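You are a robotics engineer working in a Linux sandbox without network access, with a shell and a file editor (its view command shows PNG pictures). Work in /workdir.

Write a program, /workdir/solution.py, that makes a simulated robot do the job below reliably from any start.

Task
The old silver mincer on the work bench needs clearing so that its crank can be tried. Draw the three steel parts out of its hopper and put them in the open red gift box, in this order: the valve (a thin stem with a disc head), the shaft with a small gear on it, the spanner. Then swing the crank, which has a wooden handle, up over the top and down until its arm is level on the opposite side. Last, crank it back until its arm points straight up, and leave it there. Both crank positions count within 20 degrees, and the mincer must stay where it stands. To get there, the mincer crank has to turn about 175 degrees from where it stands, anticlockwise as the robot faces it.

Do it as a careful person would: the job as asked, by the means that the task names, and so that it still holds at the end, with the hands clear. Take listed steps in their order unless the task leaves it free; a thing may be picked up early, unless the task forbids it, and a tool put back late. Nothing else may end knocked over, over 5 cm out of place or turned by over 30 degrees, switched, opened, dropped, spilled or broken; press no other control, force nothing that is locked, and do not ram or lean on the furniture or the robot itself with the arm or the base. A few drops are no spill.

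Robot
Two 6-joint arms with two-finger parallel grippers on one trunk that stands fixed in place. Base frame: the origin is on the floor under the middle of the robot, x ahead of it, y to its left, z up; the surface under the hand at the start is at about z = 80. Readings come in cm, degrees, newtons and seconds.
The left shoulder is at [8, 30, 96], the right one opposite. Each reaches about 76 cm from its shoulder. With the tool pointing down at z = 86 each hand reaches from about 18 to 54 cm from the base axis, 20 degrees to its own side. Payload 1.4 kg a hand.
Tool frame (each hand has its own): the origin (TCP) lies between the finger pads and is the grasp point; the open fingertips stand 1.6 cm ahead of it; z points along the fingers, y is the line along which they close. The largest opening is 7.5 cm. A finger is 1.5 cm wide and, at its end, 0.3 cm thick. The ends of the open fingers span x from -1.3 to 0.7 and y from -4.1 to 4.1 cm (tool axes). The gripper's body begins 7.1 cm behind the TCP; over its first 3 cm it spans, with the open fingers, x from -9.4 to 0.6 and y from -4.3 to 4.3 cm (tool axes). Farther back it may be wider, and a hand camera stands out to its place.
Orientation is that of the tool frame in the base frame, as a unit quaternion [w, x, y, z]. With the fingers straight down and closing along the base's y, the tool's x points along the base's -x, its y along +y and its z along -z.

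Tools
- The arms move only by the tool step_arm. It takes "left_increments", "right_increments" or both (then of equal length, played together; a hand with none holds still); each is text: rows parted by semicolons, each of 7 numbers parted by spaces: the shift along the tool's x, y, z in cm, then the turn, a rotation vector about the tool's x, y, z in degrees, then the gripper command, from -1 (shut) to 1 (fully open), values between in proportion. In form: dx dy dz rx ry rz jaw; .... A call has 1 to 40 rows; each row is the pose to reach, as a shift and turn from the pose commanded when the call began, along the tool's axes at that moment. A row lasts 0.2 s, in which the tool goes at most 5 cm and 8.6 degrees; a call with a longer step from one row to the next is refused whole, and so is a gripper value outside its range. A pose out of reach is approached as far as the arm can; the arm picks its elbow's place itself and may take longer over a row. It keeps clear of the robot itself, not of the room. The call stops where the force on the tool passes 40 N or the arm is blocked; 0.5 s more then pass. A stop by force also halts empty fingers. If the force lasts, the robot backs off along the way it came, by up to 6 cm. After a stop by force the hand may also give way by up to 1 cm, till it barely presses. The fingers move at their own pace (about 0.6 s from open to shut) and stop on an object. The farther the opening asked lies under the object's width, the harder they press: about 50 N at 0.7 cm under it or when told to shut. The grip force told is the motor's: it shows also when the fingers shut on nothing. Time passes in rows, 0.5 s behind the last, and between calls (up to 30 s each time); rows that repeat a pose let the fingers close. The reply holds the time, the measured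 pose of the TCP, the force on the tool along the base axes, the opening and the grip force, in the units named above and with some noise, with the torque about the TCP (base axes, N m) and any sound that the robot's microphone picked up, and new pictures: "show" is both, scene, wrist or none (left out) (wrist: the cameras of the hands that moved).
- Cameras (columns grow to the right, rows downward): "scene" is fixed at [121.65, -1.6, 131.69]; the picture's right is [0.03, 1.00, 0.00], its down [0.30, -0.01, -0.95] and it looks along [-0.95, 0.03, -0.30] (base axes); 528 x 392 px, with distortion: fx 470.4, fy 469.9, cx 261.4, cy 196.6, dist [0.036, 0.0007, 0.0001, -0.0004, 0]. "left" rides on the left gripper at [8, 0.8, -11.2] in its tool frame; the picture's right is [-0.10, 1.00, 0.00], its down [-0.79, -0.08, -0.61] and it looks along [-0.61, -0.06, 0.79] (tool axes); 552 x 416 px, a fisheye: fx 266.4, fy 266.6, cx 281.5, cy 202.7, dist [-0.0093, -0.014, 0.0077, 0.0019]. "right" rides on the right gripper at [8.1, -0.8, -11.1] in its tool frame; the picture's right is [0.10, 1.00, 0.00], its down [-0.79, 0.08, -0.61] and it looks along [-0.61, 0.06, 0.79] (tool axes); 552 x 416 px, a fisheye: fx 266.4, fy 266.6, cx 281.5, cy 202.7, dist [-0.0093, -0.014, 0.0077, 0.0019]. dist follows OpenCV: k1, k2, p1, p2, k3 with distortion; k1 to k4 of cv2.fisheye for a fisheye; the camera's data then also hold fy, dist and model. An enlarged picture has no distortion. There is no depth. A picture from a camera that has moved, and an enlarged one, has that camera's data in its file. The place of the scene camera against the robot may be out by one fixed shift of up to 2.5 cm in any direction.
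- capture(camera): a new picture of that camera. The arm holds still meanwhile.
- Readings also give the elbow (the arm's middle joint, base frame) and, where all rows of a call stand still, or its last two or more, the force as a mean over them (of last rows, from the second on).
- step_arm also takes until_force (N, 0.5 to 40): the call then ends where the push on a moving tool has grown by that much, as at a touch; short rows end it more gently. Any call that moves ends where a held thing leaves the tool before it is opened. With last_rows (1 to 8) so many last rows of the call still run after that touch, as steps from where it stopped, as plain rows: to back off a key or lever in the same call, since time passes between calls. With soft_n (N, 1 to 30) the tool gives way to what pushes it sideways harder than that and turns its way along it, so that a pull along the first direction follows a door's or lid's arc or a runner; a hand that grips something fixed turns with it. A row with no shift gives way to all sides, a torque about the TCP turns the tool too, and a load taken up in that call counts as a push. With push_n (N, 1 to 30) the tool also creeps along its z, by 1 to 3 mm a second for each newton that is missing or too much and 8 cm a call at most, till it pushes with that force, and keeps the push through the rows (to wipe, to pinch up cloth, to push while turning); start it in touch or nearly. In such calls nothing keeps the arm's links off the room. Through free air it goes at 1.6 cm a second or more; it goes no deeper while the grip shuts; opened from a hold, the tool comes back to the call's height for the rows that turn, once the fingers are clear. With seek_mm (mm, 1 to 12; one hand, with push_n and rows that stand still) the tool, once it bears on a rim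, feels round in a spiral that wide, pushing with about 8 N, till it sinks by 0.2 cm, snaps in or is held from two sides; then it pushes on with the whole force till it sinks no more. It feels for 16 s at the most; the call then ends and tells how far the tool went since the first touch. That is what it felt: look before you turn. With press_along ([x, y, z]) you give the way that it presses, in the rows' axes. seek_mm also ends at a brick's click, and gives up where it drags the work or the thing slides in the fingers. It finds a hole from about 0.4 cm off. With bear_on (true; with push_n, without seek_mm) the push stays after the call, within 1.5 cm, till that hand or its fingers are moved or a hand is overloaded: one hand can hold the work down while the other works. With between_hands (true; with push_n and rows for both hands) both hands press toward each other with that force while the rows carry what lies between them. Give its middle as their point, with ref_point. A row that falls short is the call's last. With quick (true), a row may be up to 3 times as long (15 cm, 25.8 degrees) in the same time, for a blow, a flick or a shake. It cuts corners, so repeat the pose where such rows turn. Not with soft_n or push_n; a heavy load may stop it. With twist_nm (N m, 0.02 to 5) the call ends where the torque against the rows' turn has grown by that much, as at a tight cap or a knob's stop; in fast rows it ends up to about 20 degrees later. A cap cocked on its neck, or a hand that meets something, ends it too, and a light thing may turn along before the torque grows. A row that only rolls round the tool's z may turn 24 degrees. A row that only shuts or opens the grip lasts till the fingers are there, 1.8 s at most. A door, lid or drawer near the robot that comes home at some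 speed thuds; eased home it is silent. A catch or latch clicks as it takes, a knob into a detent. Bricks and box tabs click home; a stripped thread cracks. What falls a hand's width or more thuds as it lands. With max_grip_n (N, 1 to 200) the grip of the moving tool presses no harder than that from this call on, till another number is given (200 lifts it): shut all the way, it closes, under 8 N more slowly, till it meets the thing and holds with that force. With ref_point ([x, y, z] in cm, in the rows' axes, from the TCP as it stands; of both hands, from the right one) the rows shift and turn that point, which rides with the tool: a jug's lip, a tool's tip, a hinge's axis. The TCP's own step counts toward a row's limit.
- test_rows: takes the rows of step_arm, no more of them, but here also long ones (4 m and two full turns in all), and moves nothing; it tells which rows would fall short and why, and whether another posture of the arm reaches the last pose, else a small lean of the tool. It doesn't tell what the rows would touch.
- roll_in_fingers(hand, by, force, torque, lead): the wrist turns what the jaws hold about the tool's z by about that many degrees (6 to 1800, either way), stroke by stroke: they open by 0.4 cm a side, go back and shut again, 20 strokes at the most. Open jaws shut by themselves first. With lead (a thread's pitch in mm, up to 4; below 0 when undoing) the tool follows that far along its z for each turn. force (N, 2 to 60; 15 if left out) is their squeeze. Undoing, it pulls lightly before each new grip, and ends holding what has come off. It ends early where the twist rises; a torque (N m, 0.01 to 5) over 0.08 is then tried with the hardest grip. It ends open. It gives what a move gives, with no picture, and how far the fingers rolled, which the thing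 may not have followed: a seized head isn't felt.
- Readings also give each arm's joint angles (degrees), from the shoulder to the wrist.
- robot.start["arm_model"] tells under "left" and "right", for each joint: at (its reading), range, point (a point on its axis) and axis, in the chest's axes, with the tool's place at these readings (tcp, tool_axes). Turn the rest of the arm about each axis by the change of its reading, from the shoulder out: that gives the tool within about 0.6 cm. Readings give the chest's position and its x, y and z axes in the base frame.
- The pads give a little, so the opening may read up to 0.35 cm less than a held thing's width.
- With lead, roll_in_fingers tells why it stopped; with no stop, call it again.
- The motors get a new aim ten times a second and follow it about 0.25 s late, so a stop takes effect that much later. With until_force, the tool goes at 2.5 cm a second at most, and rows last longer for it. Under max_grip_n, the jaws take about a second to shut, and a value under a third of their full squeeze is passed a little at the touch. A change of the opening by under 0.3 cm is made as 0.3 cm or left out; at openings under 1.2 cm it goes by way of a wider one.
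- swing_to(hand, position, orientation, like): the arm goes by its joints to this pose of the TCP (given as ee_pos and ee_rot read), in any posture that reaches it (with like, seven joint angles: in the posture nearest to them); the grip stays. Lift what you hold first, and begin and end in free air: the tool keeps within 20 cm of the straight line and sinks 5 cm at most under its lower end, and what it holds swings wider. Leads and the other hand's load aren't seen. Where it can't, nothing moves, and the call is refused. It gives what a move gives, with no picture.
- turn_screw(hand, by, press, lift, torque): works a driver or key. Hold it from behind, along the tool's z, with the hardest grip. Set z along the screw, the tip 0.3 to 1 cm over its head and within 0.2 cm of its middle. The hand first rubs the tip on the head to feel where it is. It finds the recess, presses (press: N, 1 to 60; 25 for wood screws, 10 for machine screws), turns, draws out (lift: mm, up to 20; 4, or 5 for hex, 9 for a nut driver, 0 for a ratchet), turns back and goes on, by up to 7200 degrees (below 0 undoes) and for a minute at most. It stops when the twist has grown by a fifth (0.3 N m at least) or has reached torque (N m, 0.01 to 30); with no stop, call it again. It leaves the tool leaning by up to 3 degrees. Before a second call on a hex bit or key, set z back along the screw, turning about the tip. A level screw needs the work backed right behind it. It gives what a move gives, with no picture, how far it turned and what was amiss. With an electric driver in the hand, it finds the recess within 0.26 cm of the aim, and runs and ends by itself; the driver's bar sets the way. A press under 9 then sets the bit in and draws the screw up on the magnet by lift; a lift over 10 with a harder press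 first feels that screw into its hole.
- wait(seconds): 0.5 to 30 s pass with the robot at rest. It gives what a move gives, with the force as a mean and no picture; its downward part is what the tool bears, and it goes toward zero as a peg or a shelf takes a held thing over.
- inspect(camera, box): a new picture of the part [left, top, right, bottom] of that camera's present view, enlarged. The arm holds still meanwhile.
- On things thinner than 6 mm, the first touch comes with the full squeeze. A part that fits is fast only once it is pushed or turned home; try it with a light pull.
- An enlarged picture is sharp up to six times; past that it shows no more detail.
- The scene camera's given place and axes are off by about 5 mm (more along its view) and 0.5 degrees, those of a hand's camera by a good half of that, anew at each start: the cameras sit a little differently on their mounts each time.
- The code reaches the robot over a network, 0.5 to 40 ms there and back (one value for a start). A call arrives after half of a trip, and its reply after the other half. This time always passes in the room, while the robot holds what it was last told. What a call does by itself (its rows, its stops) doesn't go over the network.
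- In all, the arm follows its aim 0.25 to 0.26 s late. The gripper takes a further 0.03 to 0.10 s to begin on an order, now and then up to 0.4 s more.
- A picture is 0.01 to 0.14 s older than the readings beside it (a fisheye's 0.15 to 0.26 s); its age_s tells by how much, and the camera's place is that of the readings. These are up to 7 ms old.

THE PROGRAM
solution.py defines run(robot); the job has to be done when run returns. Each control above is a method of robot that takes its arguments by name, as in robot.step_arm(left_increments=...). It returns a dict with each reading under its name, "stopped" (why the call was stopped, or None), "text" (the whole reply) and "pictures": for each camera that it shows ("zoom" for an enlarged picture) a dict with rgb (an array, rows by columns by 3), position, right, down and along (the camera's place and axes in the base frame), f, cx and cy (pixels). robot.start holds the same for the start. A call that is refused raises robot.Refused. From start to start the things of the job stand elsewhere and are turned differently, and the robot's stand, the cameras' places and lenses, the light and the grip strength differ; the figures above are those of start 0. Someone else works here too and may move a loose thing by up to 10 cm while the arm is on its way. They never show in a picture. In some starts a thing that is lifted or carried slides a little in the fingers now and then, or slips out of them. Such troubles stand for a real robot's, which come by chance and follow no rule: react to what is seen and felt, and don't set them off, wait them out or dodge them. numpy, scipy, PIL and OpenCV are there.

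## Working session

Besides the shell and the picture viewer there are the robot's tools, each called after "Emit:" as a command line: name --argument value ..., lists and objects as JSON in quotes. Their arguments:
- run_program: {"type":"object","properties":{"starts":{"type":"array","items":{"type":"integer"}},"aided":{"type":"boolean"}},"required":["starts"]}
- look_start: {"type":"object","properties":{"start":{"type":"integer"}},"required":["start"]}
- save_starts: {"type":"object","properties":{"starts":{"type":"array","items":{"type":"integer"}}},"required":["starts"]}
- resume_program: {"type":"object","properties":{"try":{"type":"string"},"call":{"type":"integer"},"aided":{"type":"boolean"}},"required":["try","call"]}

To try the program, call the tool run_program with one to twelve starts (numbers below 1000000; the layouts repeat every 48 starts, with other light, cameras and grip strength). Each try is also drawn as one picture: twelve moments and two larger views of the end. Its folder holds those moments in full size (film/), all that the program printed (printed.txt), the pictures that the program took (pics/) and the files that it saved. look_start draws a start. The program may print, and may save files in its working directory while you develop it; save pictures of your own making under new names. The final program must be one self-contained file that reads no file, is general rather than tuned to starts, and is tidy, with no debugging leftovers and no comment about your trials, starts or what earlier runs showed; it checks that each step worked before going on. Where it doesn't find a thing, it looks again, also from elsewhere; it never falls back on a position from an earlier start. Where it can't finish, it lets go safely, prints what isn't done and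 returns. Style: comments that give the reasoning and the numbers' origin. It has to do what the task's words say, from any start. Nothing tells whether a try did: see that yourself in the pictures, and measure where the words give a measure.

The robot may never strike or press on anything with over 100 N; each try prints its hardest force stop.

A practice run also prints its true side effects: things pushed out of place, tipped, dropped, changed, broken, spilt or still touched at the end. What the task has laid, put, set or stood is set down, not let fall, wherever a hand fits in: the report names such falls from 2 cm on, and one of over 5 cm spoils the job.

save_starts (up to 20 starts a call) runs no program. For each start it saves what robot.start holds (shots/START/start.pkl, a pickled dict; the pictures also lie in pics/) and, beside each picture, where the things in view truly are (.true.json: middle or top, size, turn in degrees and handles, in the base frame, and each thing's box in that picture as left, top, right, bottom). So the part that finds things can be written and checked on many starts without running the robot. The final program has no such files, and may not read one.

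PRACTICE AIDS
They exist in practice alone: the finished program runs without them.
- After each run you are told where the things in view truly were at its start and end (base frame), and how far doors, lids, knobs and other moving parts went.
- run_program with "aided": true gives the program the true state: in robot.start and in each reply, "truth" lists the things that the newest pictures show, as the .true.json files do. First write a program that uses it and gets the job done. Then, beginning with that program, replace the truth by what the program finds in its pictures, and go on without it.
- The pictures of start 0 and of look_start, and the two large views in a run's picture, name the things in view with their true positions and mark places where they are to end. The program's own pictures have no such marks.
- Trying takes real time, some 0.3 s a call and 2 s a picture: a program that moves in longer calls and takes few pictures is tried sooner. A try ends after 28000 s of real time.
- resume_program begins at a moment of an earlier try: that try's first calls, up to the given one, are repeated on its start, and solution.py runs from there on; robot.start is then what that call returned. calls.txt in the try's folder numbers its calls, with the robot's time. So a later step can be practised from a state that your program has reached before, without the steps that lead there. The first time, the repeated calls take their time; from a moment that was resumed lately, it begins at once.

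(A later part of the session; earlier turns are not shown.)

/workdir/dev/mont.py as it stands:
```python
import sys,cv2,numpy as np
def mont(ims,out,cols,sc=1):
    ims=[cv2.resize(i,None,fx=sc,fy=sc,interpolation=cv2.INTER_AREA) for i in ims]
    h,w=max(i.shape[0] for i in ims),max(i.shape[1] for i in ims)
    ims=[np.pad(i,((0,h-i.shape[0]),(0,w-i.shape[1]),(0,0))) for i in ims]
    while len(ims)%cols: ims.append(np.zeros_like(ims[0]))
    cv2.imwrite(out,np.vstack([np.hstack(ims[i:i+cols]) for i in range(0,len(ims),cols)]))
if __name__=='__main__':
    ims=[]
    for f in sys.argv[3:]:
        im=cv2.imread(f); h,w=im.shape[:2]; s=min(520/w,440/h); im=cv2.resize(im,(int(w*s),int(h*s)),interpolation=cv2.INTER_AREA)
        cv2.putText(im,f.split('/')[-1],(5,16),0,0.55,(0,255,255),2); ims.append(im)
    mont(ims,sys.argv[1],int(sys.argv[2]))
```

View /tmp/m.png

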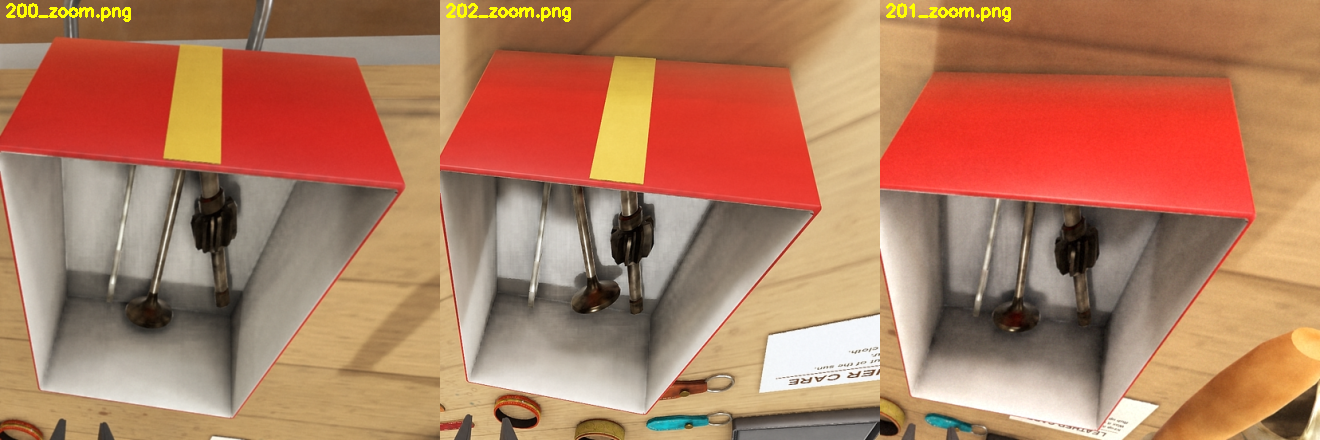

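Emit:
run_program --starts '[14407,14421,14422,14423,14430,14436,14440,14444,14447,14400,14413,14418]'

```text
start 14407: the program ran to its end; ended at 294 s after 219 calls; force stops 0; side effects: none; picture: runs/046_start14407/film.png
truly, at the start (base frame, cm): engine valve middle [68.3, 0.3, 97.8], turned 65.0 degrees; gift box middle [66.6, -37.0, 84.8], turned 175.0 degrees; pinion shaft middle [64.8, -3.2, 98.0], turned 65.0 degrees; old spanner middle [67.0, 0.2, 97.5], turned 65.0 degrees; mincer crank middle [57.6, -11.6, 91.9], turned to -56.8 degrees (shut 0.0, open 360.0); strap drawer middle [60.7, -35.0, 66.9], slid to 0.0 (shut 0.0, open 32.0); tag drawer middle [60.7, 15.5, 66.9], slid to 0.0 (shut 0.0, open 32.0); ribbon bracelet middle [72.5, 24.0, 81.1], turned -90.0 degrees; leather key fob middle [75.0, -30.9, 80.3], turned -90.0 degrees; brown fob key ring middle [75.0, -26.8, 80.3], turned to -0.1 degrees (shut -120.0, open 120.0); care card middle [73.5, -17.2, 80.1], turned -90.0 degrees; sponge middle [75.0, 40.0, 81.6]; mincer ornament middle [70.8, -0.1, 87.8], turned 90.0 degrees; leather key fob middle [81.5, -30.9, 80.3], turned -90.0 degrees; mincer ring nut middle [72.3, 0.1, 90.7], turned to 0.0 degrees (shut 0.0, open 120.0); ribbon bracelet middle [82.5, -40.0, 81.2], turned -90.0 degrees
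truly, at the end (base frame, cm): engine valve middle [66.6, -36.4, 81.4], turned -46.0 degrees; gift box middle [66.6, -37.0, 84.8], turned 175.0 degrees; mincer crank middle [57.5, 0.5, 102.4], turned to 28.1 degrees (shut 0.0, open 360.0); ribbon bracelet middle [72.5, 24.0, 81.1], turned -90.0 degrees; corded bracelet middle [75.0, -49.0, 80.8], turned -90.0 degrees; mincer ornament middle [70.7, -0.2, 87.8], turned 88.0 degrees; sponge middle [75.0, 40.0, 81.6]; leather key fob middle [75.0, -30.9, 80.3], turned -90.0 degrees; mincer ring nut middle [72.2, -0.1, 90.7], turned to 0.0 degrees (shut 0.0, open 120.0); strap drawer middle [60.7, -35.0, 66.9], slid to 0.0 (shut 0.0, open 32.0)
truly, parts that move: mincer crank turns from 0 (shut) to 360 (open) degrees: -56.8 at the start, -57.3 to 117.3 on the way, 28.1 at the end; strap drawer slides from 0 (shut) to 320 (open) mm: 0 at the start, 0 to 0 on the way, 0 at the end; tag drawer slides from 0 (shut) to 320 (open) mm: 0 at the start, 0 to 0 on the way, 0 at the end; brown fob key ring turns from -120 (shut) to 120 (open) degrees: -0.1 at the start, -0.1 to -0.1 on the way, -0.1 at the end; mincer ring nut turns from 0 (shut) to 120 (open) degrees: 0 at the start, 0 to 0 on the way, 0 at the end; brown fob rivet slides from 0 (shut) to 3 (open) mm: 0 at the start, 0 to 0 on the way, 0 at the end; press lever turns from 0 (shut) to 63 (open) degrees: -0 at the start, -0 to -0 on the way, -0 at the end; press ram slides from 0 (shut) to 30 (open) mm: 0 at the start, 0 to 0 on the way, 0 at the end
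Done: the three parts are in the gift box, and the crank has been over and stands upright.

start 14421: the program ran to its end; ended at 300 s after 218 calls; force stops 0; side effects: none; picture: runs/046_start14421/film.png
truly, at the start (base frame, cm): engine valve middle [73.3, 5.3, 97.8], turned 65.0 degrees; gift box middle [54.3, -17.8, 84.8], turned 21.0 degrees; pinion shaft middle [69.8, 1.8, 98.0], turned 65.0 degrees; old spanner middle [72.0, 5.2, 97.5], turned 65.0 degrees; mincer crank middle [62.6, -6.6, 91.9], turned to -56.8 degrees (shut 0.0, open 360.0); strap drawer middle [65.7, -30.0, 66.9], slid to 0.0 (shut 0.0, open 32.0); tag drawer middle [65.7, 20.5, 66.9], slid to 0.0 (shut 0.0, open 32.0); ribbon bracelet middle [77.5, 29.0, 81.1], turned -90.0 degrees; leather key fob middle [80.0, -25.9, 80.3], turned -90.0 degrees; mincer ornament middle [75.8, 4.9, 87.8], turned 90.0 degrees; sponge middle [80.0, 45.0, 81.6]; corded bracelet middle [80.0, -44.0, 80.8], turned -90.0 degrees; care card middle [78.5, -12.2, 80.1], turned -90.0 degrees
truly, at the end (base frame, cm): engine valve middle [53.7, -14.3, 81.4], turned 167.0 degrees; gift box middle [54.3, -17.8, 84.8], turned 21.0 degrees; pinion shaft middle [54.6, -20.1, 81.6], turned 77.0 degrees; old spanner middle [54.0, -17.1, 80.6], turned 91.0 degrees; mincer crank middle [62.5, 5.6, 102.4], turned to 28.0 degrees (shut 0.0, open 360.0); mincer ornament middle [75.7, 4.7, 87.8], turned 87.0 degrees; ribbon bracelet middle [77.5, 29.0, 81.1], turned -90.0 degrees; mincer ring nut middle [77.2, 4.8, 90.7], turned to 0.0 degrees (shut 0.0, open 120.0); corded bracelet middle [80.0, -44.0, 80.8], turned -90.0 degrees; sponge middle [80.0, 45.0, 81.6]; leather key fob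 middle [80.0, -25.9, 80.3], turned -90.0 degrees; leather strap middle [76.5, -65.0, 80.2], turned -92.0 degrees; tag drawer middle [65.7, 20.5, 66.9], slid to 0.0 (shut 0.0, open 32.0)
truly, parts that move: mincer crank turns from 0 (shut) to 360 (open) degrees: -56.8 at the start, -57.4 to 117.2 on the way, 28 at the end; strap drawer slides from 0 (shut) to 320 (open) mm: 0 at the start, 0 to 0 on the way, 0 at the end; tag drawer slides from 0 (shut) to 320 (open) mm: 0 at the start, 0 to 0 on the way, 0 at the end; mincer ring nut turns from 0 (shut) to 120 (open) degrees: 0 at the start, 0 to 0 on the way, 0 at the end; brown fob key ring turns from -120 (shut) to 120 (open) degrees: -0.1 at the start, -0.1 to -0.1 on the way, -0.1 at the end; brown fob rivet slides from 0 (shut) to 3 (open) mm: 0 at the start, 0 to 0 on the way, 0 at the end; teal fob rivet slides from 0 (shut) to 3 (open) mm: 0 at the start, 0 to 0 on the way, 0 at the end; teal fob key ring turns from -120 (shut) to 120 (open) degrees: -0.1 at the start, -0.1 to -0.1 on the way, -0.1 at the end
Done: the three parts are in the gift box, and the crank has been over and stands upright.

start 14422: the program ran to its end; ended at 306 s after 227 calls; force stops 0; side effects: none; picture: runs/046_start14422/film.png
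truly, at the start (base frame, cm): engine valve middle [73.3, 10.3, 97.8], turned 65.0 degrees; gift box middle [69.2, -24.9, 84.8], turned 168.0 degrees; pinion shaft middle [69.8, 6.8, 98.0], turned 65.0 degrees; old spanner middle [72.0, 10.2, 97.5], turned 65.0 degrees; mincer crank middle [62.6, -1.6, 91.9], turned to -56.8 degrees (shut 0.0, open 360.0); strap drawer middle [65.7, -25.0, 66.9], slid to 0.0 (shut 0.0, open 32.0); tag drawer middle [65.7, 25.5, 66.9], slid to 0.0 (shut 0.0, open 32.0); mincer ornament middle [75.8, 9.9, 87.8], turned 90.0 degrees; ribbon bracelet middle [77.5, 34.0, 81.1], turned -90.0 degrees; leather key fob middle [80.0, -20.9, 80.3], turned -90.0 degrees; mincer ring nut middle [77.3, 10.1, 90.7], turned to 0.0 degrees (shut 0.0, open 120.0)
truly, at the end (base frame, cm): engine valve middle [70.9, -19.9, 81.4], turned -60.0 degrees; gift box middle [69.2, -24.9, 84.8], turned 168.0 degrees; pinion shaft middle [68.9, -21.4, 81.7], turned -38.0 degrees; old spanner middle [73.1, -26.9, 80.6], turned -173.0 degrees; mincer crank middle [62.5, 10.4, 102.4], turned to 28.2 degrees (shut 0.0, open 360.0); mincer ornament middle [75.7, 9.8, 87.8], turned 89.0 degrees; mincer ring nut middle [77.3, 10.0, 90.7], turned to 0.0 degrees (shut 0.0, open 120.0); ribbon bracelet middle [77.5, 34.0, 81.1], turned -90.0 degrees; corded bracelet middle [80.0, -39.0, 80.8], turned -90.0 degrees; leather strap middle [76.5, -60.0, 80.2], turned -92.0 degrees; sponge middle [80.0, 50.0, 81.6]; tag drawer middle [65.7, 25.5, 66.9], slid to 0.0 (shut 0.0, open 32.0); leather strap middle [82.0, -58.0, 80.2], turned -90.0 degrees; leather key fob middle [80.0, -20.9, 80.3], turned -90.0 degrees
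truly, parts that move: mincer crank turns from 0 (shut) to 360 (open) degrees: -56.8 at the start, -57.3 to 117.2 on the way, 28.2 at the end; strap drawer slides from 0 (shut) to 320 (open) mm: 0 at the start, 0 to 0 on the way, 0 at the end; tag drawer slides from 0 (shut) to 320 (open) mm: 0 at the start, 0 to 0 on the way, 0 at the end; mincer ring nut turns from 0 (shut) to 120 (open) degrees: 0 at the start, 0 to 0 on the way, 0 at the end; brown fob key ring turns from -120 (shut) to 120 (open) degrees: -0.1 at the start, -0.1 to -0.1 on the way, -0.1 at the end; press lever turns from 0 (shut) to 63 (open) degrees: -0 at the start, -0 to -0 on the way, -0 at the end; press ram slides from 0 (shut) to 30 (open) mm: 0 at the start, 0 to 0 on the way, 0 at the end; burnishing wheel turns from 0 (shut) to 360 (open) degrees: -0 at the start, -0 to -0 on the way, -0 at the end
Done: the three parts are in the gift box, and the crank has been over and stands upright.

start 14423: the program ran to its end; ended at 319 s after 238 calls; force stops 0; side effects: none; picture: runs/046_start14423/film.png
truly, at the start (base frame, cm): engine valve middle [73.3, 5.3, 97.8], turned 65.0 degrees; gift box middle [58.1, -14.7, 84.8], turned -71.0 degrees; pinion shaft middle [69.8, 1.8, 98.0], turned 65.0 degrees; old spanner middle [72.0, 5.2, 97.5], turned 65.0 degrees; mincer crank middle [62.6, -6.6, 91.9], turned to -56.8 degrees (shut 0.0, open 360.0); strap drawer middle [65.7, -30.0, 66.9], slid to 0.0 (shut 0.0, open 32.0); tag drawer middle [65.7, 20.5, 66.9], slid to 0.0 (shut 0.0, open 32.0); ribbon bracelet middle [77.5, 29.0, 81.1], turned -90.0 degrees; leather key fob middle [80.0, -25.9, 80.3], turned -90.0 degrees; mincer ornament middle [75.8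, 4.9, 87.8], turned 90.0 degrees; corded bracelet middle [80.0, -44.0, 80.8], turned -90.0 degrees; care card middle [78.5, -12.2, 80.1], turned -90.0 degrees; sponge middle [80.0, 45.0, 81.6]
truly, at the end (base frame, cm): engine valve middle [57.8, -17.4, 83.7], turned -133.0 degrees; gift box middle [58.1, -14.7, 84.8], turned -71.0 degrees; pinion shaft middle [57.4, -14.6, 81.6], turned -67.0 degrees; old spanner middle [58.2, -12.5, 80.6], turned 106.0 degrees; mincer crank middle [62.5, 5.3, 102.4], turned to 27.7 degrees (shut 0.0, open 360.0); ribbon bracelet middle [77.5, 29.0, 81.1], turned -90.0 degrees; mincer ornament middle [75.7, 4.8, 87.8], turned 89.0 degrees; corded bracelet middle [80.0, -44.0, 80.8], turned -90.0 degrees; mincer ring nut middle [77.3, 5.0, 90.7], turned to 0.0 degrees (shut 0.0, open 120.0); sponge middle [80.0, 45.0, 81.6]; leather key fob middle [80.0, -25.9, 80.3], turned -90.0 degrees; brown fob key ring middle [80.0, -21.8, 80.3], turned to -0.1 degrees (shut -120.0, open 120.0); leather strap middle [76.5, -65.0, 80.2], turned -92.0 degrees; ribbon bracelet middle [87.5, -35.0, 81.2], turned -90.0 degrees; tag drawer middle [65.7, 20.5, 66.9], slid to 0.0 (shut 0.0, open 32.0); box lid middle [89.2, 26.0, 83.2], turned -86.0 degrees
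truly, parts that move: mincer crank turns from 0 (shut) to 360 (open) degrees: -56.8 at the start, -57.4 to 117.7 on the way, 27.7 at the end; strap drawer slides from 0 (shut) to 320 (open) mm: 0 at the start, 0 to 0 on the way, 0 at the end; tag drawer slides from 0 (shut) to 320 (open) mm: 0 at the start, 0 to 0 on the way, 0 at the end; mincer ring nut turns from 0 (shut) to 120 (open) degrees: 0 at the start, 0 to 0 on the way, 0 at the end; brown fob key ring turns from -120 (shut) to 120 (open) degrees: -0.1 at the start, -0.1 to -0.1 on the way, -0.1 at the end; teal fob key ring turns from -120 (shut) to 120 (open) degrees: -0.1 at the start, -0.1 to -0.1 on the way, -0.1 at the end; brown fob rivet slides from 0 (shut) to 3 (open) mm: 0 at the start, 0 to 0 on the way, 0 at the end; cash box key turns from 0 (shut) to 90 (open) degrees: -0 at the start, -0 to -0 on the way, -0 at the end
Done: the three parts are in the gift box, and the crank has been over and stands upright.

start 14430: the program ran to its end; ended at 297 s after 220 calls; force stops 0; side effects: none; picture: runs/046_start14430/film.png
truly, at the start (base frame, cm): engine valve middle [68.3, 5.3, 97.8], turned 65.0 degrees; gift box middle [55.1, -18.9, 84.8], turned -20.0 degrees; pinion shaft middle [64.8, 1.8, 98.0], turned 65.0 degrees; old spanner middle [67.0, 5.2, 97.5], turned 65.0 degrees; mincer crank middle [57.6, -6.6, 91.9], turned to -56.8 degrees (shut 0.0, open 360.0); strap drawer middle [60.7, -30.0, 66.9], slid to 0.0 (shut 0.0, open 32.0); tag drawer middle [60.7, 20.5, 66.9], slid to 0.0 (shut 0.0, open 32.0); ribbon bracelet middle [72.5, 29.0, 81.1], turned -90.0 degrees; leather key fob middle [75.0, -25.9, 80.3], turned -90.0 degrees; mincer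 ornament middle [70.8, 4.9, 87.8], turned 90.0 degrees; sponge middle [75.0, 45.0, 81.6]; care card middle [73.5, -12.2, 80.1], turned -90.0 degrees; mincer ring nut middle [72.3, 5.1, 90.7], turned to 0.0 degrees (shut 0.0, open 120.0); leather key fob middle [81.5, -25.9, 80.3], turned -90.0 degrees; ribbon bracelet middle [82.5, -35.0, 81.2], turned -90.0 degrees
truly, at the end (base frame, cm): engine valve middle [54.6, -19.8, 81.4], turned 57.0 degrees; gift box middle [55.1, -18.9, 84.8], turned -20.0 degrees; pinion shaft middle [54.9, -16.9, 81.5], turned -79.0 degrees; mincer crank middle [57.5, 5.5, 102.4], turned to 27.7 degrees (shut 0.0, open 360.0); mincer ornament middle [70.7, 4.8, 87.8], turned 88.0 degrees; ribbon bracelet middle [72.5, 29.0, 81.1], turned -90.0 degrees; mincer ring nut middle [72.2, 4.9, 90.7], turned to 0.0 degrees (shut 0.0, open 120.0); corded bracelet middle [75.0, -44.0, 80.8], turned -90.0 degrees; sponge middle [75.0, 45.0, 81.6]; leather key fob middle [75.0, -25.9, 80.3], turned -90.0 degrees; leather strap middle [71.5, -65.0, 80.2], turned -92.0 degrees; tag drawer middle [60.7, 20.5, 66.9], slid to 0.0 (shut 0.0, open 32.0)
truly, parts that move: mincer crank turns from 0 (shut) to 360 (open) degrees: -56.8 at the start, -57.3 to 116.7 on the way, 27.7 at the end; strap drawer slides from 0 (shut) to 320 (open) mm: 0 at the start, 0 to 0 on the way, 0 at the end; tag drawer slides from 0 (shut) to 320 (open) mm: 0 at the start, 0 to 0 on the way, 0 at the end; mincer ring nut turns from 0 (shut) to 120 (open) degrees: 0 at the start, 0 to 0 on the way, 0 at the end; brown fob key ring turns from -120 (shut) to 120 (open) degrees: -0.1 at the start, -0.1 to -0.1 on the way, -0.1 at the end; teal fob key ring turns from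 -120 (shut) to 120 (open) degrees: -0.1 at the start, -0.1 to -0.1 on the way, -0.1 at the end; teal fob rivet slides from 0 (shut) to 3 (open) mm: 0 at the start, 0 to 0 on the way, 0 at the end; brown fob rivet slides from 0 (shut) to 3 (open) mm: 0 at the start, 0 to 0 on the way, 0 at the end
Done: the three parts are in the gift box, and the crank has been over and stands upright.

start 14436: the program ran to its end; ended at 298 s after 218 calls; force stops 0; side effects: none; picture: runs/046_start14436/film.png
truly, at the start (base frame, cm): engine valve middle [63.3, 0.3, 97.8], turned 65.0 degrees; gift box middle [55.8, -22.5, 84.8], turned -63.0 degrees; pinion shaft middle [59.8, -3.2, 98.0], turned 65.0 degrees; old spanner middle [62.0, 0.2, 97.5], turned 65.0 degrees; mincer crank middle [52.6, -11.6, 91.9], turned to -56.8 degrees (shut 0.0, open 360.0); strap drawer middle [55.7, -35.0, 66.9], slid to 0.0 (shut 0.0, open 32.0); ribbon bracelet middle [67.5, 24.0, 81.1], turned -90.0 degrees; tag drawer middle [55.7, 15.5, 66.9], slid to 0.0 (shut 0.0, open 32.0); leather key fob middle [70.0, -30.9, 80.3], turned -90.0 degrees; brown fob key ring middle [70.0, -26.8, 80.3], turned to -0.1 degrees (shut -120.0, open 120.0); care card middle [68.5, -17.2, 80.1], turned -90.0 degrees; sponge middle [70.0, 40.0, 81.6]; mincer ornament middle [65.8, -0.1, 87.8], turned 90.0 degrees; leather key fob middle [76.5, -30.9, 80.3], turned -90.0 degrees; ribbon bracelet middle [77.5, -40.0, 81.2], turned -90.0 degrees; mincer ring nut middle [67.3, 0.1, 90.7], turned to 0.0 degrees (shut 0.0, open 120.0)
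truly, at the end (base frame, cm): engine valve middle [57.2, -26.0, 81.4], turned -20.0 degrees; gift box middle [55.8, -22.5, 84.8], turned -63.0 degrees; pinion shaft middle [56.4, -24.2, 81.5], turned -69.0 degrees; old spanner middle [55.4, -22.0, 81.3], turned 16.0 degrees; mincer crank middle [52.5, 0.6, 102.4], turned to 27.6 degrees (shut 0.0, open 360.0); ribbon bracelet middle [67.5, 24.0, 81.1], turned -90.0 degrees; corded bracelet middle [70.0, -49.0, 80.8], turned -90.0 degrees; sponge middle [70.0, 40.0, 81.6]; leather key fob middle [70.0, -30.9, 80.3], turned -90.0 degrees; mincer ornament middle [65.7, -0.2, 87.8], turned 87.0 degrees; brown fob key ring middle [70.0, -26.8, 80.3], turned to -0.1 degrees (shut -120.0, open 120.0); mincer ring nut middle [67.2, -0.1, 90.7], turned to 0.0 degrees (shut 0.0, open 120.0); strap drawer middle [55.7, -35.0, 66.9], slid to 0.0 (shut 0.0, open 32.0); ribbon bracelet middle [77.5, -40.0, 81.2], turned -90.0 degrees
truly, parts that move: mincer crank turns from 0 (shut) to 360 (open) degrees: -56.8 at the start, -57.3 to 113.3 on the way, 27.6 at the end; strap drawer slides from 0 (shut) to 320 (open) mm: 0 at the start, 0 to 0 on the way, 0 at the end; tag drawer slides from 0 (shut) to 320 (open) mm: 0 at the start, 0 to 0 on the way, 0 at the end; brown fob key ring turns from -120 (shut) to 120 (open) degrees: -0.1 at the start, -0.1 to -0.1 on the way, -0.1 at the end; mincer ring nut turns from 0 (shut) to 120 (open) degrees: 0 at the start, 0 to 0 on the way, 0 at the end; teal fob key ring turns from -120 (shut) to 120 (open) degrees: -0.1 at the start, -0.1 to -0.1 on the way, -0.1 at the end; teal fob rivet slides from 0 (shut) to 3 (open) mm: 0 at the start, 0 to 0 on the way, 0 at the end; press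 ram slides from 0 (shut) to 30 (open) mm: 0 at the start, 0 to 0 on the way, 0 at the end
Done: the three parts are in the gift box, and the crank has been over and stands upright.

start 14440: the program ran to its end; ended at 324 s after 224 calls; force stops 0; side effects: none; picture: runs/046_start14440/film.png
truly, at the start (base frame, cm): engine valve middle [63.3, 5.3, 97.8], turned 65.0 degrees; gift box middle [56.0, -14.9, 84.8], turned -180.0 degrees; pinion shaft middle [59.8, 1.8, 98.0], turned 65.0 degrees; old spanner middle [62.0, 5.2, 97.5], turned 65.0 degrees; mincer crank middle [52.6, -6.6, 91.9], turned to -56.8 degrees (shut 0.0, open 360.0); strap drawer middle [55.7, -30.0, 66.9], slid to 0.0 (shut 0.0, open 32.0); tag drawer middle [55.7, 20.5, 66.9], slid to 0.0 (shut 0.0, open 32.0); ribbon bracelet middle [67.5, 29.0, 81.1], turned -90.0 degrees; leather key fob middle [70.0, -25.9, 80.3], turned -90.0 degrees; brown fob key ring middle [70.0, -21.8, 80.3], turned to -0.1 degrees (shut -120.0, open 120.0); corded bracelet middle [70.0, -44.0, 80.8], turned -90.0 degrees; mincer ornament middle [65.8, 4.9, 87.8], turned 90.0 degrees; sponge middle [70.0, 45.0, 81.6]; care card middle [68.5, -12.2, 80.1], turned -90.0 degrees; mincer ring nut middle [67.3, 5.1, 90.7], turned to 0.0 degrees (shut 0.0, open 120.0); leather key fob middle [76.5, -25.9, 80.3], turned -90.0 degrees
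truly, at the end (base frame, cm): engine valve middle [54.1, -13.5, 81.4], turned -57.0 degrees; gift box middle [56.0, -14.9, 84.8], turned -180.0 degrees; mincer crank middle [52.5, 5.6, 102.4], turned to 28.5 degrees (shut 0.0, open 360.0); ribbon bracelet middle [67.5, 29.0, 81.1], turned -90.0 degrees; mincer ornament middle [65.7, 4.8, 87.8], turned 88.0 degrees; corded bracelet middle [70.0, -44.0, 80.8], turned -90.0 degrees; mincer ring nut middle [67.2, 4.9, 90.7], turned to 0.0 degrees (shut 0.0, open 120.0); sponge middle [70.0, 45.0, 81.6]; leather key fob middle [70.0, -25.9, 80.3], turned -90.0 degrees; leather strap middle [66.5, -65.0, 80.2], turned -92.0 degrees; brown fob key ring middle [70.0, -21.8, 80.3], turned to -0.1 degrees (shut -120.0, open 120.0); tag drawer middle [55.7, 20.5, 66.9], slid to 0.0 (shut 0.0, open 32.0); ribbon bracelet middle [77.5, -35.0, 81.2], turned -90.0 degrees; strap drawer middle [55.7, -30.0, 66.9], slid to 0.0 (shut 0.0, open 32.0)
truly, parts that move: mincer crank turns from 0 (shut) to 360 (open) degrees: -56.8 at the start, -57.2 to 116.2 on the way, 28.5 at the end; strap drawer slides from 0 (shut) to 320 (open) mm: 0 at the start, 0 to 0 on the way, 0 at the end; tag drawer slides from 0 (shut) to 320 (open) mm: 0 at the start, 0 to 0 on the way, 0 at the end; brown fob key ring turns from -120 (shut) to 120 (open) degrees: -0.1 at the start, -0.1 to -0.1 on the way, -0.1 at the end; mincer ring nut turns from 0 (shut) to 120 (open) degrees: 0 at the start, 0 to 0 on the way, 0 at the end; brown fob rivet slides from 0 (shut) to 3 (open) mm: 0 at the start, 0 to 0 on the way, 0 at the end; teal fob key ring turns from -120 (shut) to 120 (open) degrees: -0.1 at the start, -0.1 to -0.1 on the way, -0.1 at the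 end; teal fob rivet slides from 0 (shut) to 3 (open) mm: 0 at the start, 0 to 0 on the way, 0 at the end
Done: the three parts are in the gift box, and the crank has been over and stands upright.

start 14444: the program ran to its end; ended at 300 s after 230 calls; force stops 0; side effects: none; picture: runs/046_start14444/film.png
truly, at the start (base frame, cm): engine valve middle [73.3, 10.3, 97.8], turned 65.0 degrees; gift box middle [65.2, -20.9, 84.8], turned -82.0 degrees; pinion shaft middle [69.8, 6.8, 98.0], turned 65.0 degrees; old spanner middle [72.0, 10.2, 97.5], turned 65.0 degrees; mincer crank middle [62.6, -1.6, 91.9], turned to -56.8 degrees (shut 0.0, open 360.0); strap drawer middle [65.7, -25.0, 66.9], slid to 0.0 (shut 0.0, open 32.0); tag drawer middle [65.7, 25.5, 66.9], slid to 0.0 (shut 0.0, open 32.0); mincer ornament middle [75.8, 9.9, 87.8], turned 90.0 degrees; ribbon bracelet middle [77.5, 34.0, 81.1], turned -90.0 degrees; leather key fob middle [80.0, -20.9, 80.3], turned -90.0 degrees; mincer ring nut middle [77.3, 10.1, 90.7], turned to 0.0 degrees (shut 0.0, open 120.0)
truly, at the end (base frame, cm): engine valve middle [65.2, -21.1, 81.4], turned -30.0 degrees; gift box middle [65.2, -20.9, 84.8], turned -82.0 degrees; pinion shaft middle [65.0, -18.1, 81.6], turned 118.0 degrees; old spanner middle [65.9, -24.7, 80.6], turned 86.0 degrees; mincer crank middle [62.5, 10.5, 102.4], turned to 27.9 degrees (shut 0.0, open 360.0); mincer ornament middle [75.7, 9.8, 87.8], turned 88.0 degrees; mincer ring nut middle [77.3, 9.9, 90.7], turned to 0.0 degrees (shut 0.0, open 120.0); ribbon bracelet middle [77.5, 34.0, 81.1], turned -90.0 degrees; corded bracelet middle [80.0, -39.0, 80.8], turned -90.0 degrees; leather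 strap middle [76.5, -60.0, 80.2], turned -92.0 degrees; sponge middle [80.0, 50.0, 81.6]; tag drawer middle [65.7, 25.5, 66.9], slid to 0.0 (shut 0.0, open 32.0); leather key fob middle [80.0, -20.9, 80.3], turned -90.0 degrees; leather strap middle [82.0, -58.0, 80.2], turned -90.0 degrees; box lid middle [89.2, 31.0, 83.2], turned -86.0 degrees
truly, parts that move: mincer crank turns from 0 (shut) to 360 (open) degrees: -56.8 at the start, -57.7 to 116.7 on the way, 27.9 at the end; strap drawer slides from 0 (shut) to 320 (open) mm: 0 at the start, 0 to 0 on the way, 0 at the end; tag drawer slides from 0 (shut) to 320 (open) mm: 0 at the start, 0 to 0 on the way, 0 at the end; mincer ring nut turns from 0 (shut) to 120 (open) degrees: 0 at the start, 0 to 0 on the way, 0 at the end; brown fob key ring turns from -120 (shut) to 120 (open) degrees: -0.1 at the start, -0.1 to -0.1 on the way, -0.1 at the end; press ram slides from 0 (shut) to 30 (open) mm: 0 at the start, 0 to 0 on the way, 0 at the end; press lever turns from 0 (shut) to 63 (open) degrees: -0 at the start, -0 to -0 on the way, -0 at the end; teal fob rivet slides from 0 (shut) to 3 (open) mm: 0 at the start, 0 to 0 on the way, 0 at the end
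Done: the three parts are in the gift box, and the crank has been over and stands upright.

start 14447: the program ran to its end; ended at 289 s after 212 calls; force stops 0; side effects: none; picture: runs/046_start14447/film.png
truly, at the start (base frame, cm): engine valve middle [68.3, 0.3, 97.8], turned 65.0 degrees; gift box middle [56.0, -43.4, 84.8], turned 152.0 degrees; pinion shaft middle [64.8, -3.2, 98.0], turned 65.0 degrees; old spanner middle [67.0, 0.2, 97.5], turned 65.0 degrees; mincer crank middle [57.6, -11.6, 91.9], turned to -56.8 degrees (shut 0.0, open 360.0); strap drawer middle [60.7, -35.0, 66.9], slid to 0.0 (shut 0.0, open 32.0); tag drawer middle [60.7, 15.5, 66.9], slid to 0.0 (shut 0.0, open 32.0); ribbon bracelet middle [72.5, 24.0, 81.1], turned -90.0 degrees; leather key fob middle [75.0, -30.9, 80.3], turned -90.0 degrees; brown fob key ring middle [75.0, -26.8, 80.3], turned to -0.1 degrees (shut -120.0, open 120.0); care card middle [73.5, -17.2, 80.1], turned -90.0 degrees; sponge middle [75.0, 40.0, 81.6]; corded bracelet middle [75.0, -49.0, 80.8], turned -90.0 degrees; mincer ornament middle [70.8, -0.1, 87.8], turned 90.0 degrees; leather key fob middle [81.5, -30.9, 80.3], turned -90.0 degrees; mincer ring nut middle [72.3, 0.1, 90.7], turned to 0.0 degrees (shut 0.0, open 120.0)
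truly, at the end (base frame, cm): engine valve middle [55.3, -43.0, 81.4], turned -39.0 degrees; gift box middle [56.0, -43.4, 84.8], turned 152.0 degrees; pinion shaft middle [54.7, -45.3, 81.6], turned 55.0 degrees; old spanner middle [57.4, -40.3, 81.3], turned -20.0 degrees; mincer crank middle [57.5, 1.1, 102.4], turned to 31.2 degrees (shut 0.0, open 360.0); ribbon bracelet middle [72.5, 24.0, 81.1], turned -90.0 degrees; corded bracelet middle [75.0, -49.0, 80.8], turned -90.0 degrees; sponge middle [75.0, 40.0, 81.6]; mincer ornament middle [70.7, -0.2, 87.8], turned 88.0 degrees; leather key fob middle [75.0, -30.9, 80.3], turned -90.0 degrees; brown fob key ring middle [75.0, -26.8, 80.3], turned to -0.1 degrees (shut -120.0, open 120.0); mincer ring nut middle [72.3, -0.1, 90.7], turned to 0.0 degrees (shut 0.0, open 120.0); strap drawer middle [60.7, -35.0, 66.9], slid to 0.0 (shut 0.0, open 32.0)
truly, parts that move: mincer crank turns from 0 (shut) to 360 (open) degrees: -56.8 at the start, -57.2 to 113.7 on the way, 31.2 at the end; strap drawer slides from 0 (shut) to 320 (open) mm: 0 at the start, 0 to 0 on the way, 0 at the end; tag drawer slides from 0 (shut) to 320 (open) mm: 0 at the start, 0 to 0 on the way, 0 at the end; brown fob key ring turns from -120 (shut) to 120 (open) degrees: -0.1 at the start, -0.1 to -0.1 on the way, -0.1 at the end; mincer ring nut turns from 0 (shut) to 120 (open) degrees: 0 at the start, 0 to 0 on the way, 0 at the end; brown fob rivet slides from 0 (shut) to 3 (open) mm: 0 at the start, 0 to 0 on the way, 0 at the end; teal fob rivet slides from 0 (shut) to 3 (open) mm: 0 at the start, 0 to 0 on the way, 0 at the end; teal fob key ring turns from -120 (shut) to 120 (open) degrees: -0.1 at the start, -0.1 to -0.1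 on the way, -0.1 at the end
Done: the three parts are in the gift box, and the crank has been over and stands upright.

start 14400: the program ran to its end; ended at 303 s after 224 calls; force stops 0; side effects: none; picture: runs/046_start14400/film.png
truly, at the start (base frame, cm): engine valve middle [63.3, 10.3, 97.8], turned 65.0 degrees; gift box middle [53.9, -15.6, 84.8], turned -53.0 degrees; pinion shaft middle [59.8, 6.8, 98.0], turned 65.0 degrees; old spanner middle [62.0, 10.2, 97.5], turned 65.0 degrees; mincer crank middle [52.6, -1.6, 91.9], turned to -56.8 degrees (shut 0.0, open 360.0); strap drawer middle [55.7, -25.0, 66.9], slid to 0.0 (shut 0.0, open 32.0); tag drawer middle [55.7, 25.5, 66.9], slid to 0.0 (shut 0.0, open 32.0); ribbon bracelet middle [67.5, 34.0, 81.1], turned -90.0 degrees; mincer ornament middle [65.8, 9.9, 87.8], turned 90.0 degrees; leather key fob middle [70.0, -20.9, 80.3], turned -90.0 degrees; brown fob key ring middle [70.0, -16.8, 80.3], turned to -0.1 degrees (shut -120.0, open 120.0); mincer ring nut middle [67.3, 10.1, 90.7], turned to 0.0 degrees (shut 0.0, open 120.0); sponge middle [70.0, 50.0, 81.6]; care card middle [68.5, -7.2, 80.1], turned -90.0 degrees; ribbon bracelet middle [77.5, -30.0, 81.2], turned -90.0 degrees; leather key fob middle [76.5, -20.9, 80.3], turned -90.0 degrees
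truly, at the end (base frame, cm): engine valve middle [53.8, -18.1, 81.4], turned 86.0 degrees; gift box middle [53.9, -15.6, 84.8], turned -53.0 degrees; pinion shaft middle [54.0, -16.2, 81.6], turned 104.0 degrees; mincer crank middle [52.5, 10.5, 102.4], turned to 27.9 degrees (shut 0.0, open 360.0); mincer ornament middle [65.7, 9.8, 87.8], turned 88.0 degrees; mincer ring nut middle [67.3, 9.9, 90.7], turned to 0.0 degrees (shut 0.0, open 120.0); ribbon bracelet middle [67.5, 34.0, 81.1], turned -90.0 degrees; corded bracelet middle [70.0, -39.0, 80.8], turned -90.0 degrees; leather strap middle [66.5, -60.0, 80.2], turned -92.0 degrees; leather strap middle [72.0, -58.0, 80.2], turned -90.0 degrees; sponge middle [70.0, 50.0, 81.6]; tag drawer middle [55.7, 25.5, 66.9], slid to 0.0 (shut 0.0, open 32.0); leather key fob middle [70.0, -20.9, 80.3], turned -90.0 degrees
truly, parts that move: mincer crank turns from 0 (shut) to 360 (open) degrees: -56.8 at the start, -57.3 to 118.2 on the way, 27.9 at the end; strap drawer slides from 0 (shut) to 320 (open) mm: 0 at the start, 0 to 0 on the way, 0 at the end; tag drawer slides from 0 (shut) to 320 (open) mm: 0 at the start, 0 to 0 on the way, 0 at the end; brown fob key ring turns from -120 (shut) to 120 (open) degrees: -0.1 at the start, -0.1 to -0.1 on the way, -0.1 at the end; mincer ring nut turns from 0 (shut) to 120 (open) degrees: 0 at the start, 0 to 0 on the way, 0 at the end; brown fob rivet slides from 0 (shut) to 3 (open) mm: 0 at the start, 0 to 0 on the way, 0 at the end; teal fob rivet slides from 0 (shut) to 3 (open) mm: 0 at the start, 0 to 0 on the way, 0 at the end; teal fob key ring turns from -120 (shut) to 120 (open) degrees: -0.1 at the start, -0.1 to -0.1 on the way, -0.1 at the end
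Done: the three parts are in the gift box, and the crank has been over and stands upright.

start 14413: the program ran to its end; ended at 297 s after 222 calls; force stops 0; side effects: none; picture: runs/046_start14413/film.png
truly, at the start (base frame, cm): engine valve middle [63.3, 5.3, 97.8], turned 65.0 degrees; gift box middle [52.7, -40.4, 84.8], turned -59.0 degrees; pinion shaft middle [59.8, 1.8, 98.0], turned 65.0 degrees; old spanner middle [62.0, 5.2, 97.5], turned 65.0 degrees; mincer crank middle [52.6, -6.6, 91.9], turned to -56.8 degrees (shut 0.0, open 360.0); strap drawer middle [55.7, -30.0, 66.9], slid to 0.0 (shut 0.0, open 32.0); tag drawer middle [55.7, 20.5, 66.9], slid to 0.0 (shut 0.0, open 32.0); ribbon bracelet middle [67.5, 29.0, 81.1], turned -90.0 degrees; leather key fob middle [70.0, -25.9, 80.3], turned -90.0 degrees; brown fob key ring middle [70.0, -21.8, 80.3], turned to -0.1 degrees (shut -120.0, open 120.0); mincer ornament middle [65.8, 4.9, 87.8], turned 90.0 degrees; corded bracelet middle [70.0, -44.0, 80.8], turned -90.0 degrees; sponge middle [70.0, 45.0, 81.6]; care card middle [68.5, -12.2, 80.1], turned -90.0 degrees; mincer ring nut middle [67.3, 5.1, 90.7], turned to 0.0 degrees (shut 0.0, open 120.0); leather key fob middle [76.5, -25.9, 80.3], turned -90.0 degrees
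truly, at the end (base frame, cm): engine valve middle [52.3, -38.4, 81.4], turned -79.0 degrees; gift box middle [52.8, -40.4, 84.8], turned -59.0 degrees; pinion shaft middle [53.9, -43.3, 81.6], turned 91.0 degrees; old spanner middle [51.4, -37.6, 81.3], turned 24.0 degrees; mincer crank middle [52.5, 5.6, 102.4], turned to 28.6 degrees (shut 0.0, open 360.0); mincer ornament middle [65.7, 4.8, 87.8], turned 88.0 degrees; ribbon bracelet middle [67.5, 29.0, 81.1], turned -90.0 degrees; mincer ring nut middle [67.3, 4.9, 90.7], turned to 0.0 degrees (shut 0.0, open 120.0); corded bracelet middle [70.0, -44.0, 80.8], turned -90.0 degrees; sponge middle [70.0, 45.0, 81.6]; leather key fob middle [70.0, -25.9, 80.3], turned -90.0 degrees; leather strap middle [66.5, -65.0, 80.2], turned -92.0 degrees; tag drawer middle [55.7, 20.5, 66.9], slid to 0.0 (shut 0.0, open 32.0)
truly, parts that move: mincer crank turns from 0 (shut) to 360 (open) degrees: -56.8 at the start, -57.3 to 116.9 on the way, 28.6 at the end; strap drawer slides from 0 (shut) to 320 (open) mm: 0 at the start, 0 to 0 on the way, 0 at the end; tag drawer slides from 0 (shut) to 320 (open) mm: 0 at the start, 0 to 0 on the way, 0 at the end; brown fob key ring turns from -120 (shut) to 120 (open) degrees: -0.1 at the start, -0.1 to -0.1 on the way, -0.1 at the end; mincer ring nut turns from 0 (shut) to 120 (open) degrees: 0 at the start, 0 to 0 on the way, 0 at the end; teal fob key ring turns from -120 (shut) to 120 (open) degrees: -0.1 at the start, -0.1 to -0.1 on the way, -0.1 at the end; brown fob rivet slides from 0 (shut) to 3 (open) mm: 0 at the start, 0 to 0 on the way, 0 at the end; teal fob rivet slides from 0 (shut) to 3 (open) mm: 0 at the start, 0 to 0 on the way, 0 at the end
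Done: the three parts are in the gift box, and the crank has been over and stands upright.

start 14418: the program ran to its end; ended at 300 s after 223 calls; force stops 0; side effects: none; picture: runs/046_start14418/film.png
truly, at the start (base frame, cm): engine valve middle [68.3, 10.3, 97.8], turned 65.0 degrees; gift box middle [56.5, -15.1, 84.8], turned 1.0 degrees; pinion shaft middle [64.8, 6.8, 98.0], turned 65.0 degrees; old spanner middle [67.0, 10.2, 97.5], turned 65.0 degrees; mincer crank middle [57.6, -1.6, 91.9], turned to -56.8 degrees (shut 0.0, open 360.0); tag drawer middle [60.7, 25.5, 66.9], slid to 0.0 (shut 0.0, open 32.0); strap drawer middle [60.7, -25.0, 66.9], slid to 0.0 (shut 0.0, open 32.0); ribbon bracelet middle [72.5, 34.0, 81.1], turned -90.0 degrees; mincer ornament middle [70.8, 9.9, 87.8], turned 90.0 degrees; leather key fob middle [75.0, -20.9, 80.3], turned -90.0 degrees; mincer ring nut middle [72.3, 10.1, 90.7], turned to 0.0 degrees (shut 0.0, open 120.0); sponge middle [75.0, 50.0, 81.6]; care card middle [73.5, -7.2, 80.1], turned -90.0 degrees; ribbon bracelet middle [82.5, -30.0, 81.2], turned -90.0 degrees; leather key fob middle [81.5, -20.9, 80.3], turned -90.0 degrees; leather strap middle [71.5, -60.0, 80.2], turned -92.0 degrees
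truly, at the end (base frame, cm): gift box middle [56.5, -15.1, 84.8], turned 1.0 degrees; pinion shaft middle [56.8, -12.6, 81.5], turned 121.0 degrees; old spanner middle [56.0, -17.4, 81.7], turned -59.0 degrees; mincer crank middle [57.5, 10.5, 102.4], turned to 28.7 degrees (shut 0.0, open 360.0); mincer ornament middle [70.8, 9.8, 87.8], turned 89.0 degrees; mincer ring nut middle [72.3, 10.0, 90.7], turned to 0.0 degrees (shut 0.0, open 120.0); ribbon bracelet middle [72.5, 34.0, 81.1], turned -90.0 degrees; corded bracelet middle [75.0, -39.0, 80.8], turned -90.0 degrees; leather strap middle [71.5, -60.0, 80.2], turned -92.0 degrees; leather strap middle [77.0, -58.0, 80.2], turned -90.0 degrees; sponge middle [75.0, 50.0, 81.6]; tag drawer middle [60.7, 25.5, 66.9], slid to 0.0 (shut 0.0, open 32.0); leather key fob middle [75.0, -20.9, 80.3], turned -90.0 degrees; box lid middle [84.2, 31.0, 83.2], turned -86.0 degrees
truly, parts that move: mincer crank turns from 0 (shut) to 360 (open) degrees: -56.8 at the start, -57.3 to 117.3 on the way, 28.7 at the end; tag drawer slides from 0 (shut) to 320 (open) mm: 0 at the start, 0 to 0 on the way, 0 at the end; strap drawer slides from 0 (shut) to 320 (open) mm: 0 at the start, 0 to 0 on the way, 0 at the end; mincer ring nut turns from 0 (shut) to 120 (open) degrees: 0 at the start, 0 to 0 on the way, 0 at the end; brown fob key ring turns from -120 (shut) to 120 (open) degrees: -0.1 at the start, -0.1 to -0.1 on the way, -0.1 at the end; teal fob key ring turns from -120 (shut) to 120 (open) degrees: -0.1 at the start, -0.1 to -0.1 on the way, -0.1 at the end; teal fob rivet slides from 0 (shut) to 3 (open) mm: 0 at the start, 0 to 0 on the way, 0 at the end; press ram slides from 0 (shut) to 30 (open) mm: 0 at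 the start, 0 to 0 on the way, 0 at the end
Done: the three parts are in the gift box, and the crank has been over and stands upright.
```

```bash
cd /workdir; F=""; for s in 14407 14430 14440 14400 14418 14423; do f=$(python - <<E
import glob,os
fs=sorted(glob.glob('runs/046_start$s/pics/*.png'))
z=[f for f in fs if 'zoom' in f]
print(z[-4])
E
); cp $f /tmp/s$s.png; F="$F /tmp/s$s.png"; done; python dev/mont.py /tmp/m.png 3 $F; cmp solution.py dev/solution_045.py && echo same
```

```text
same
```

View /tmp/m.png

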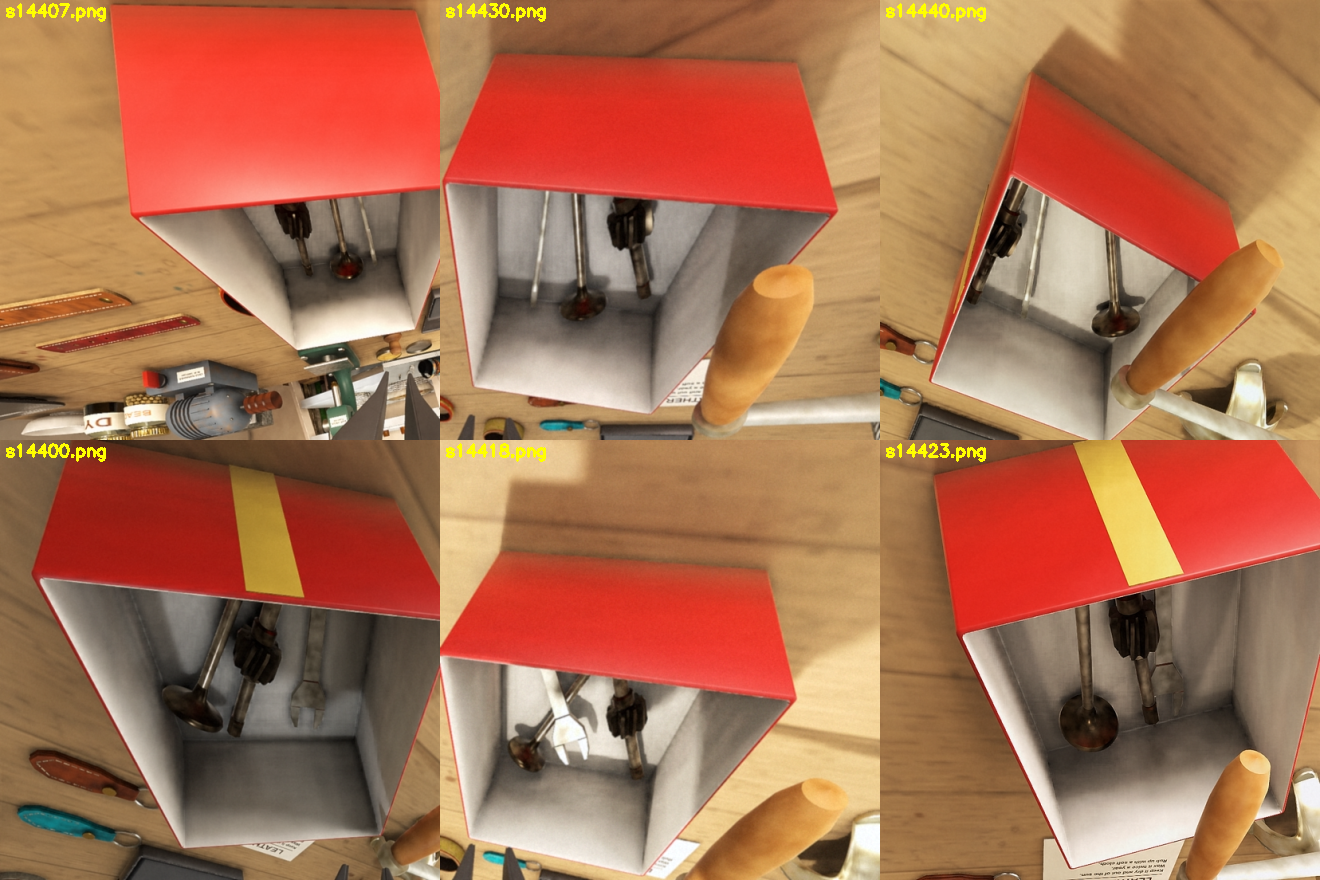

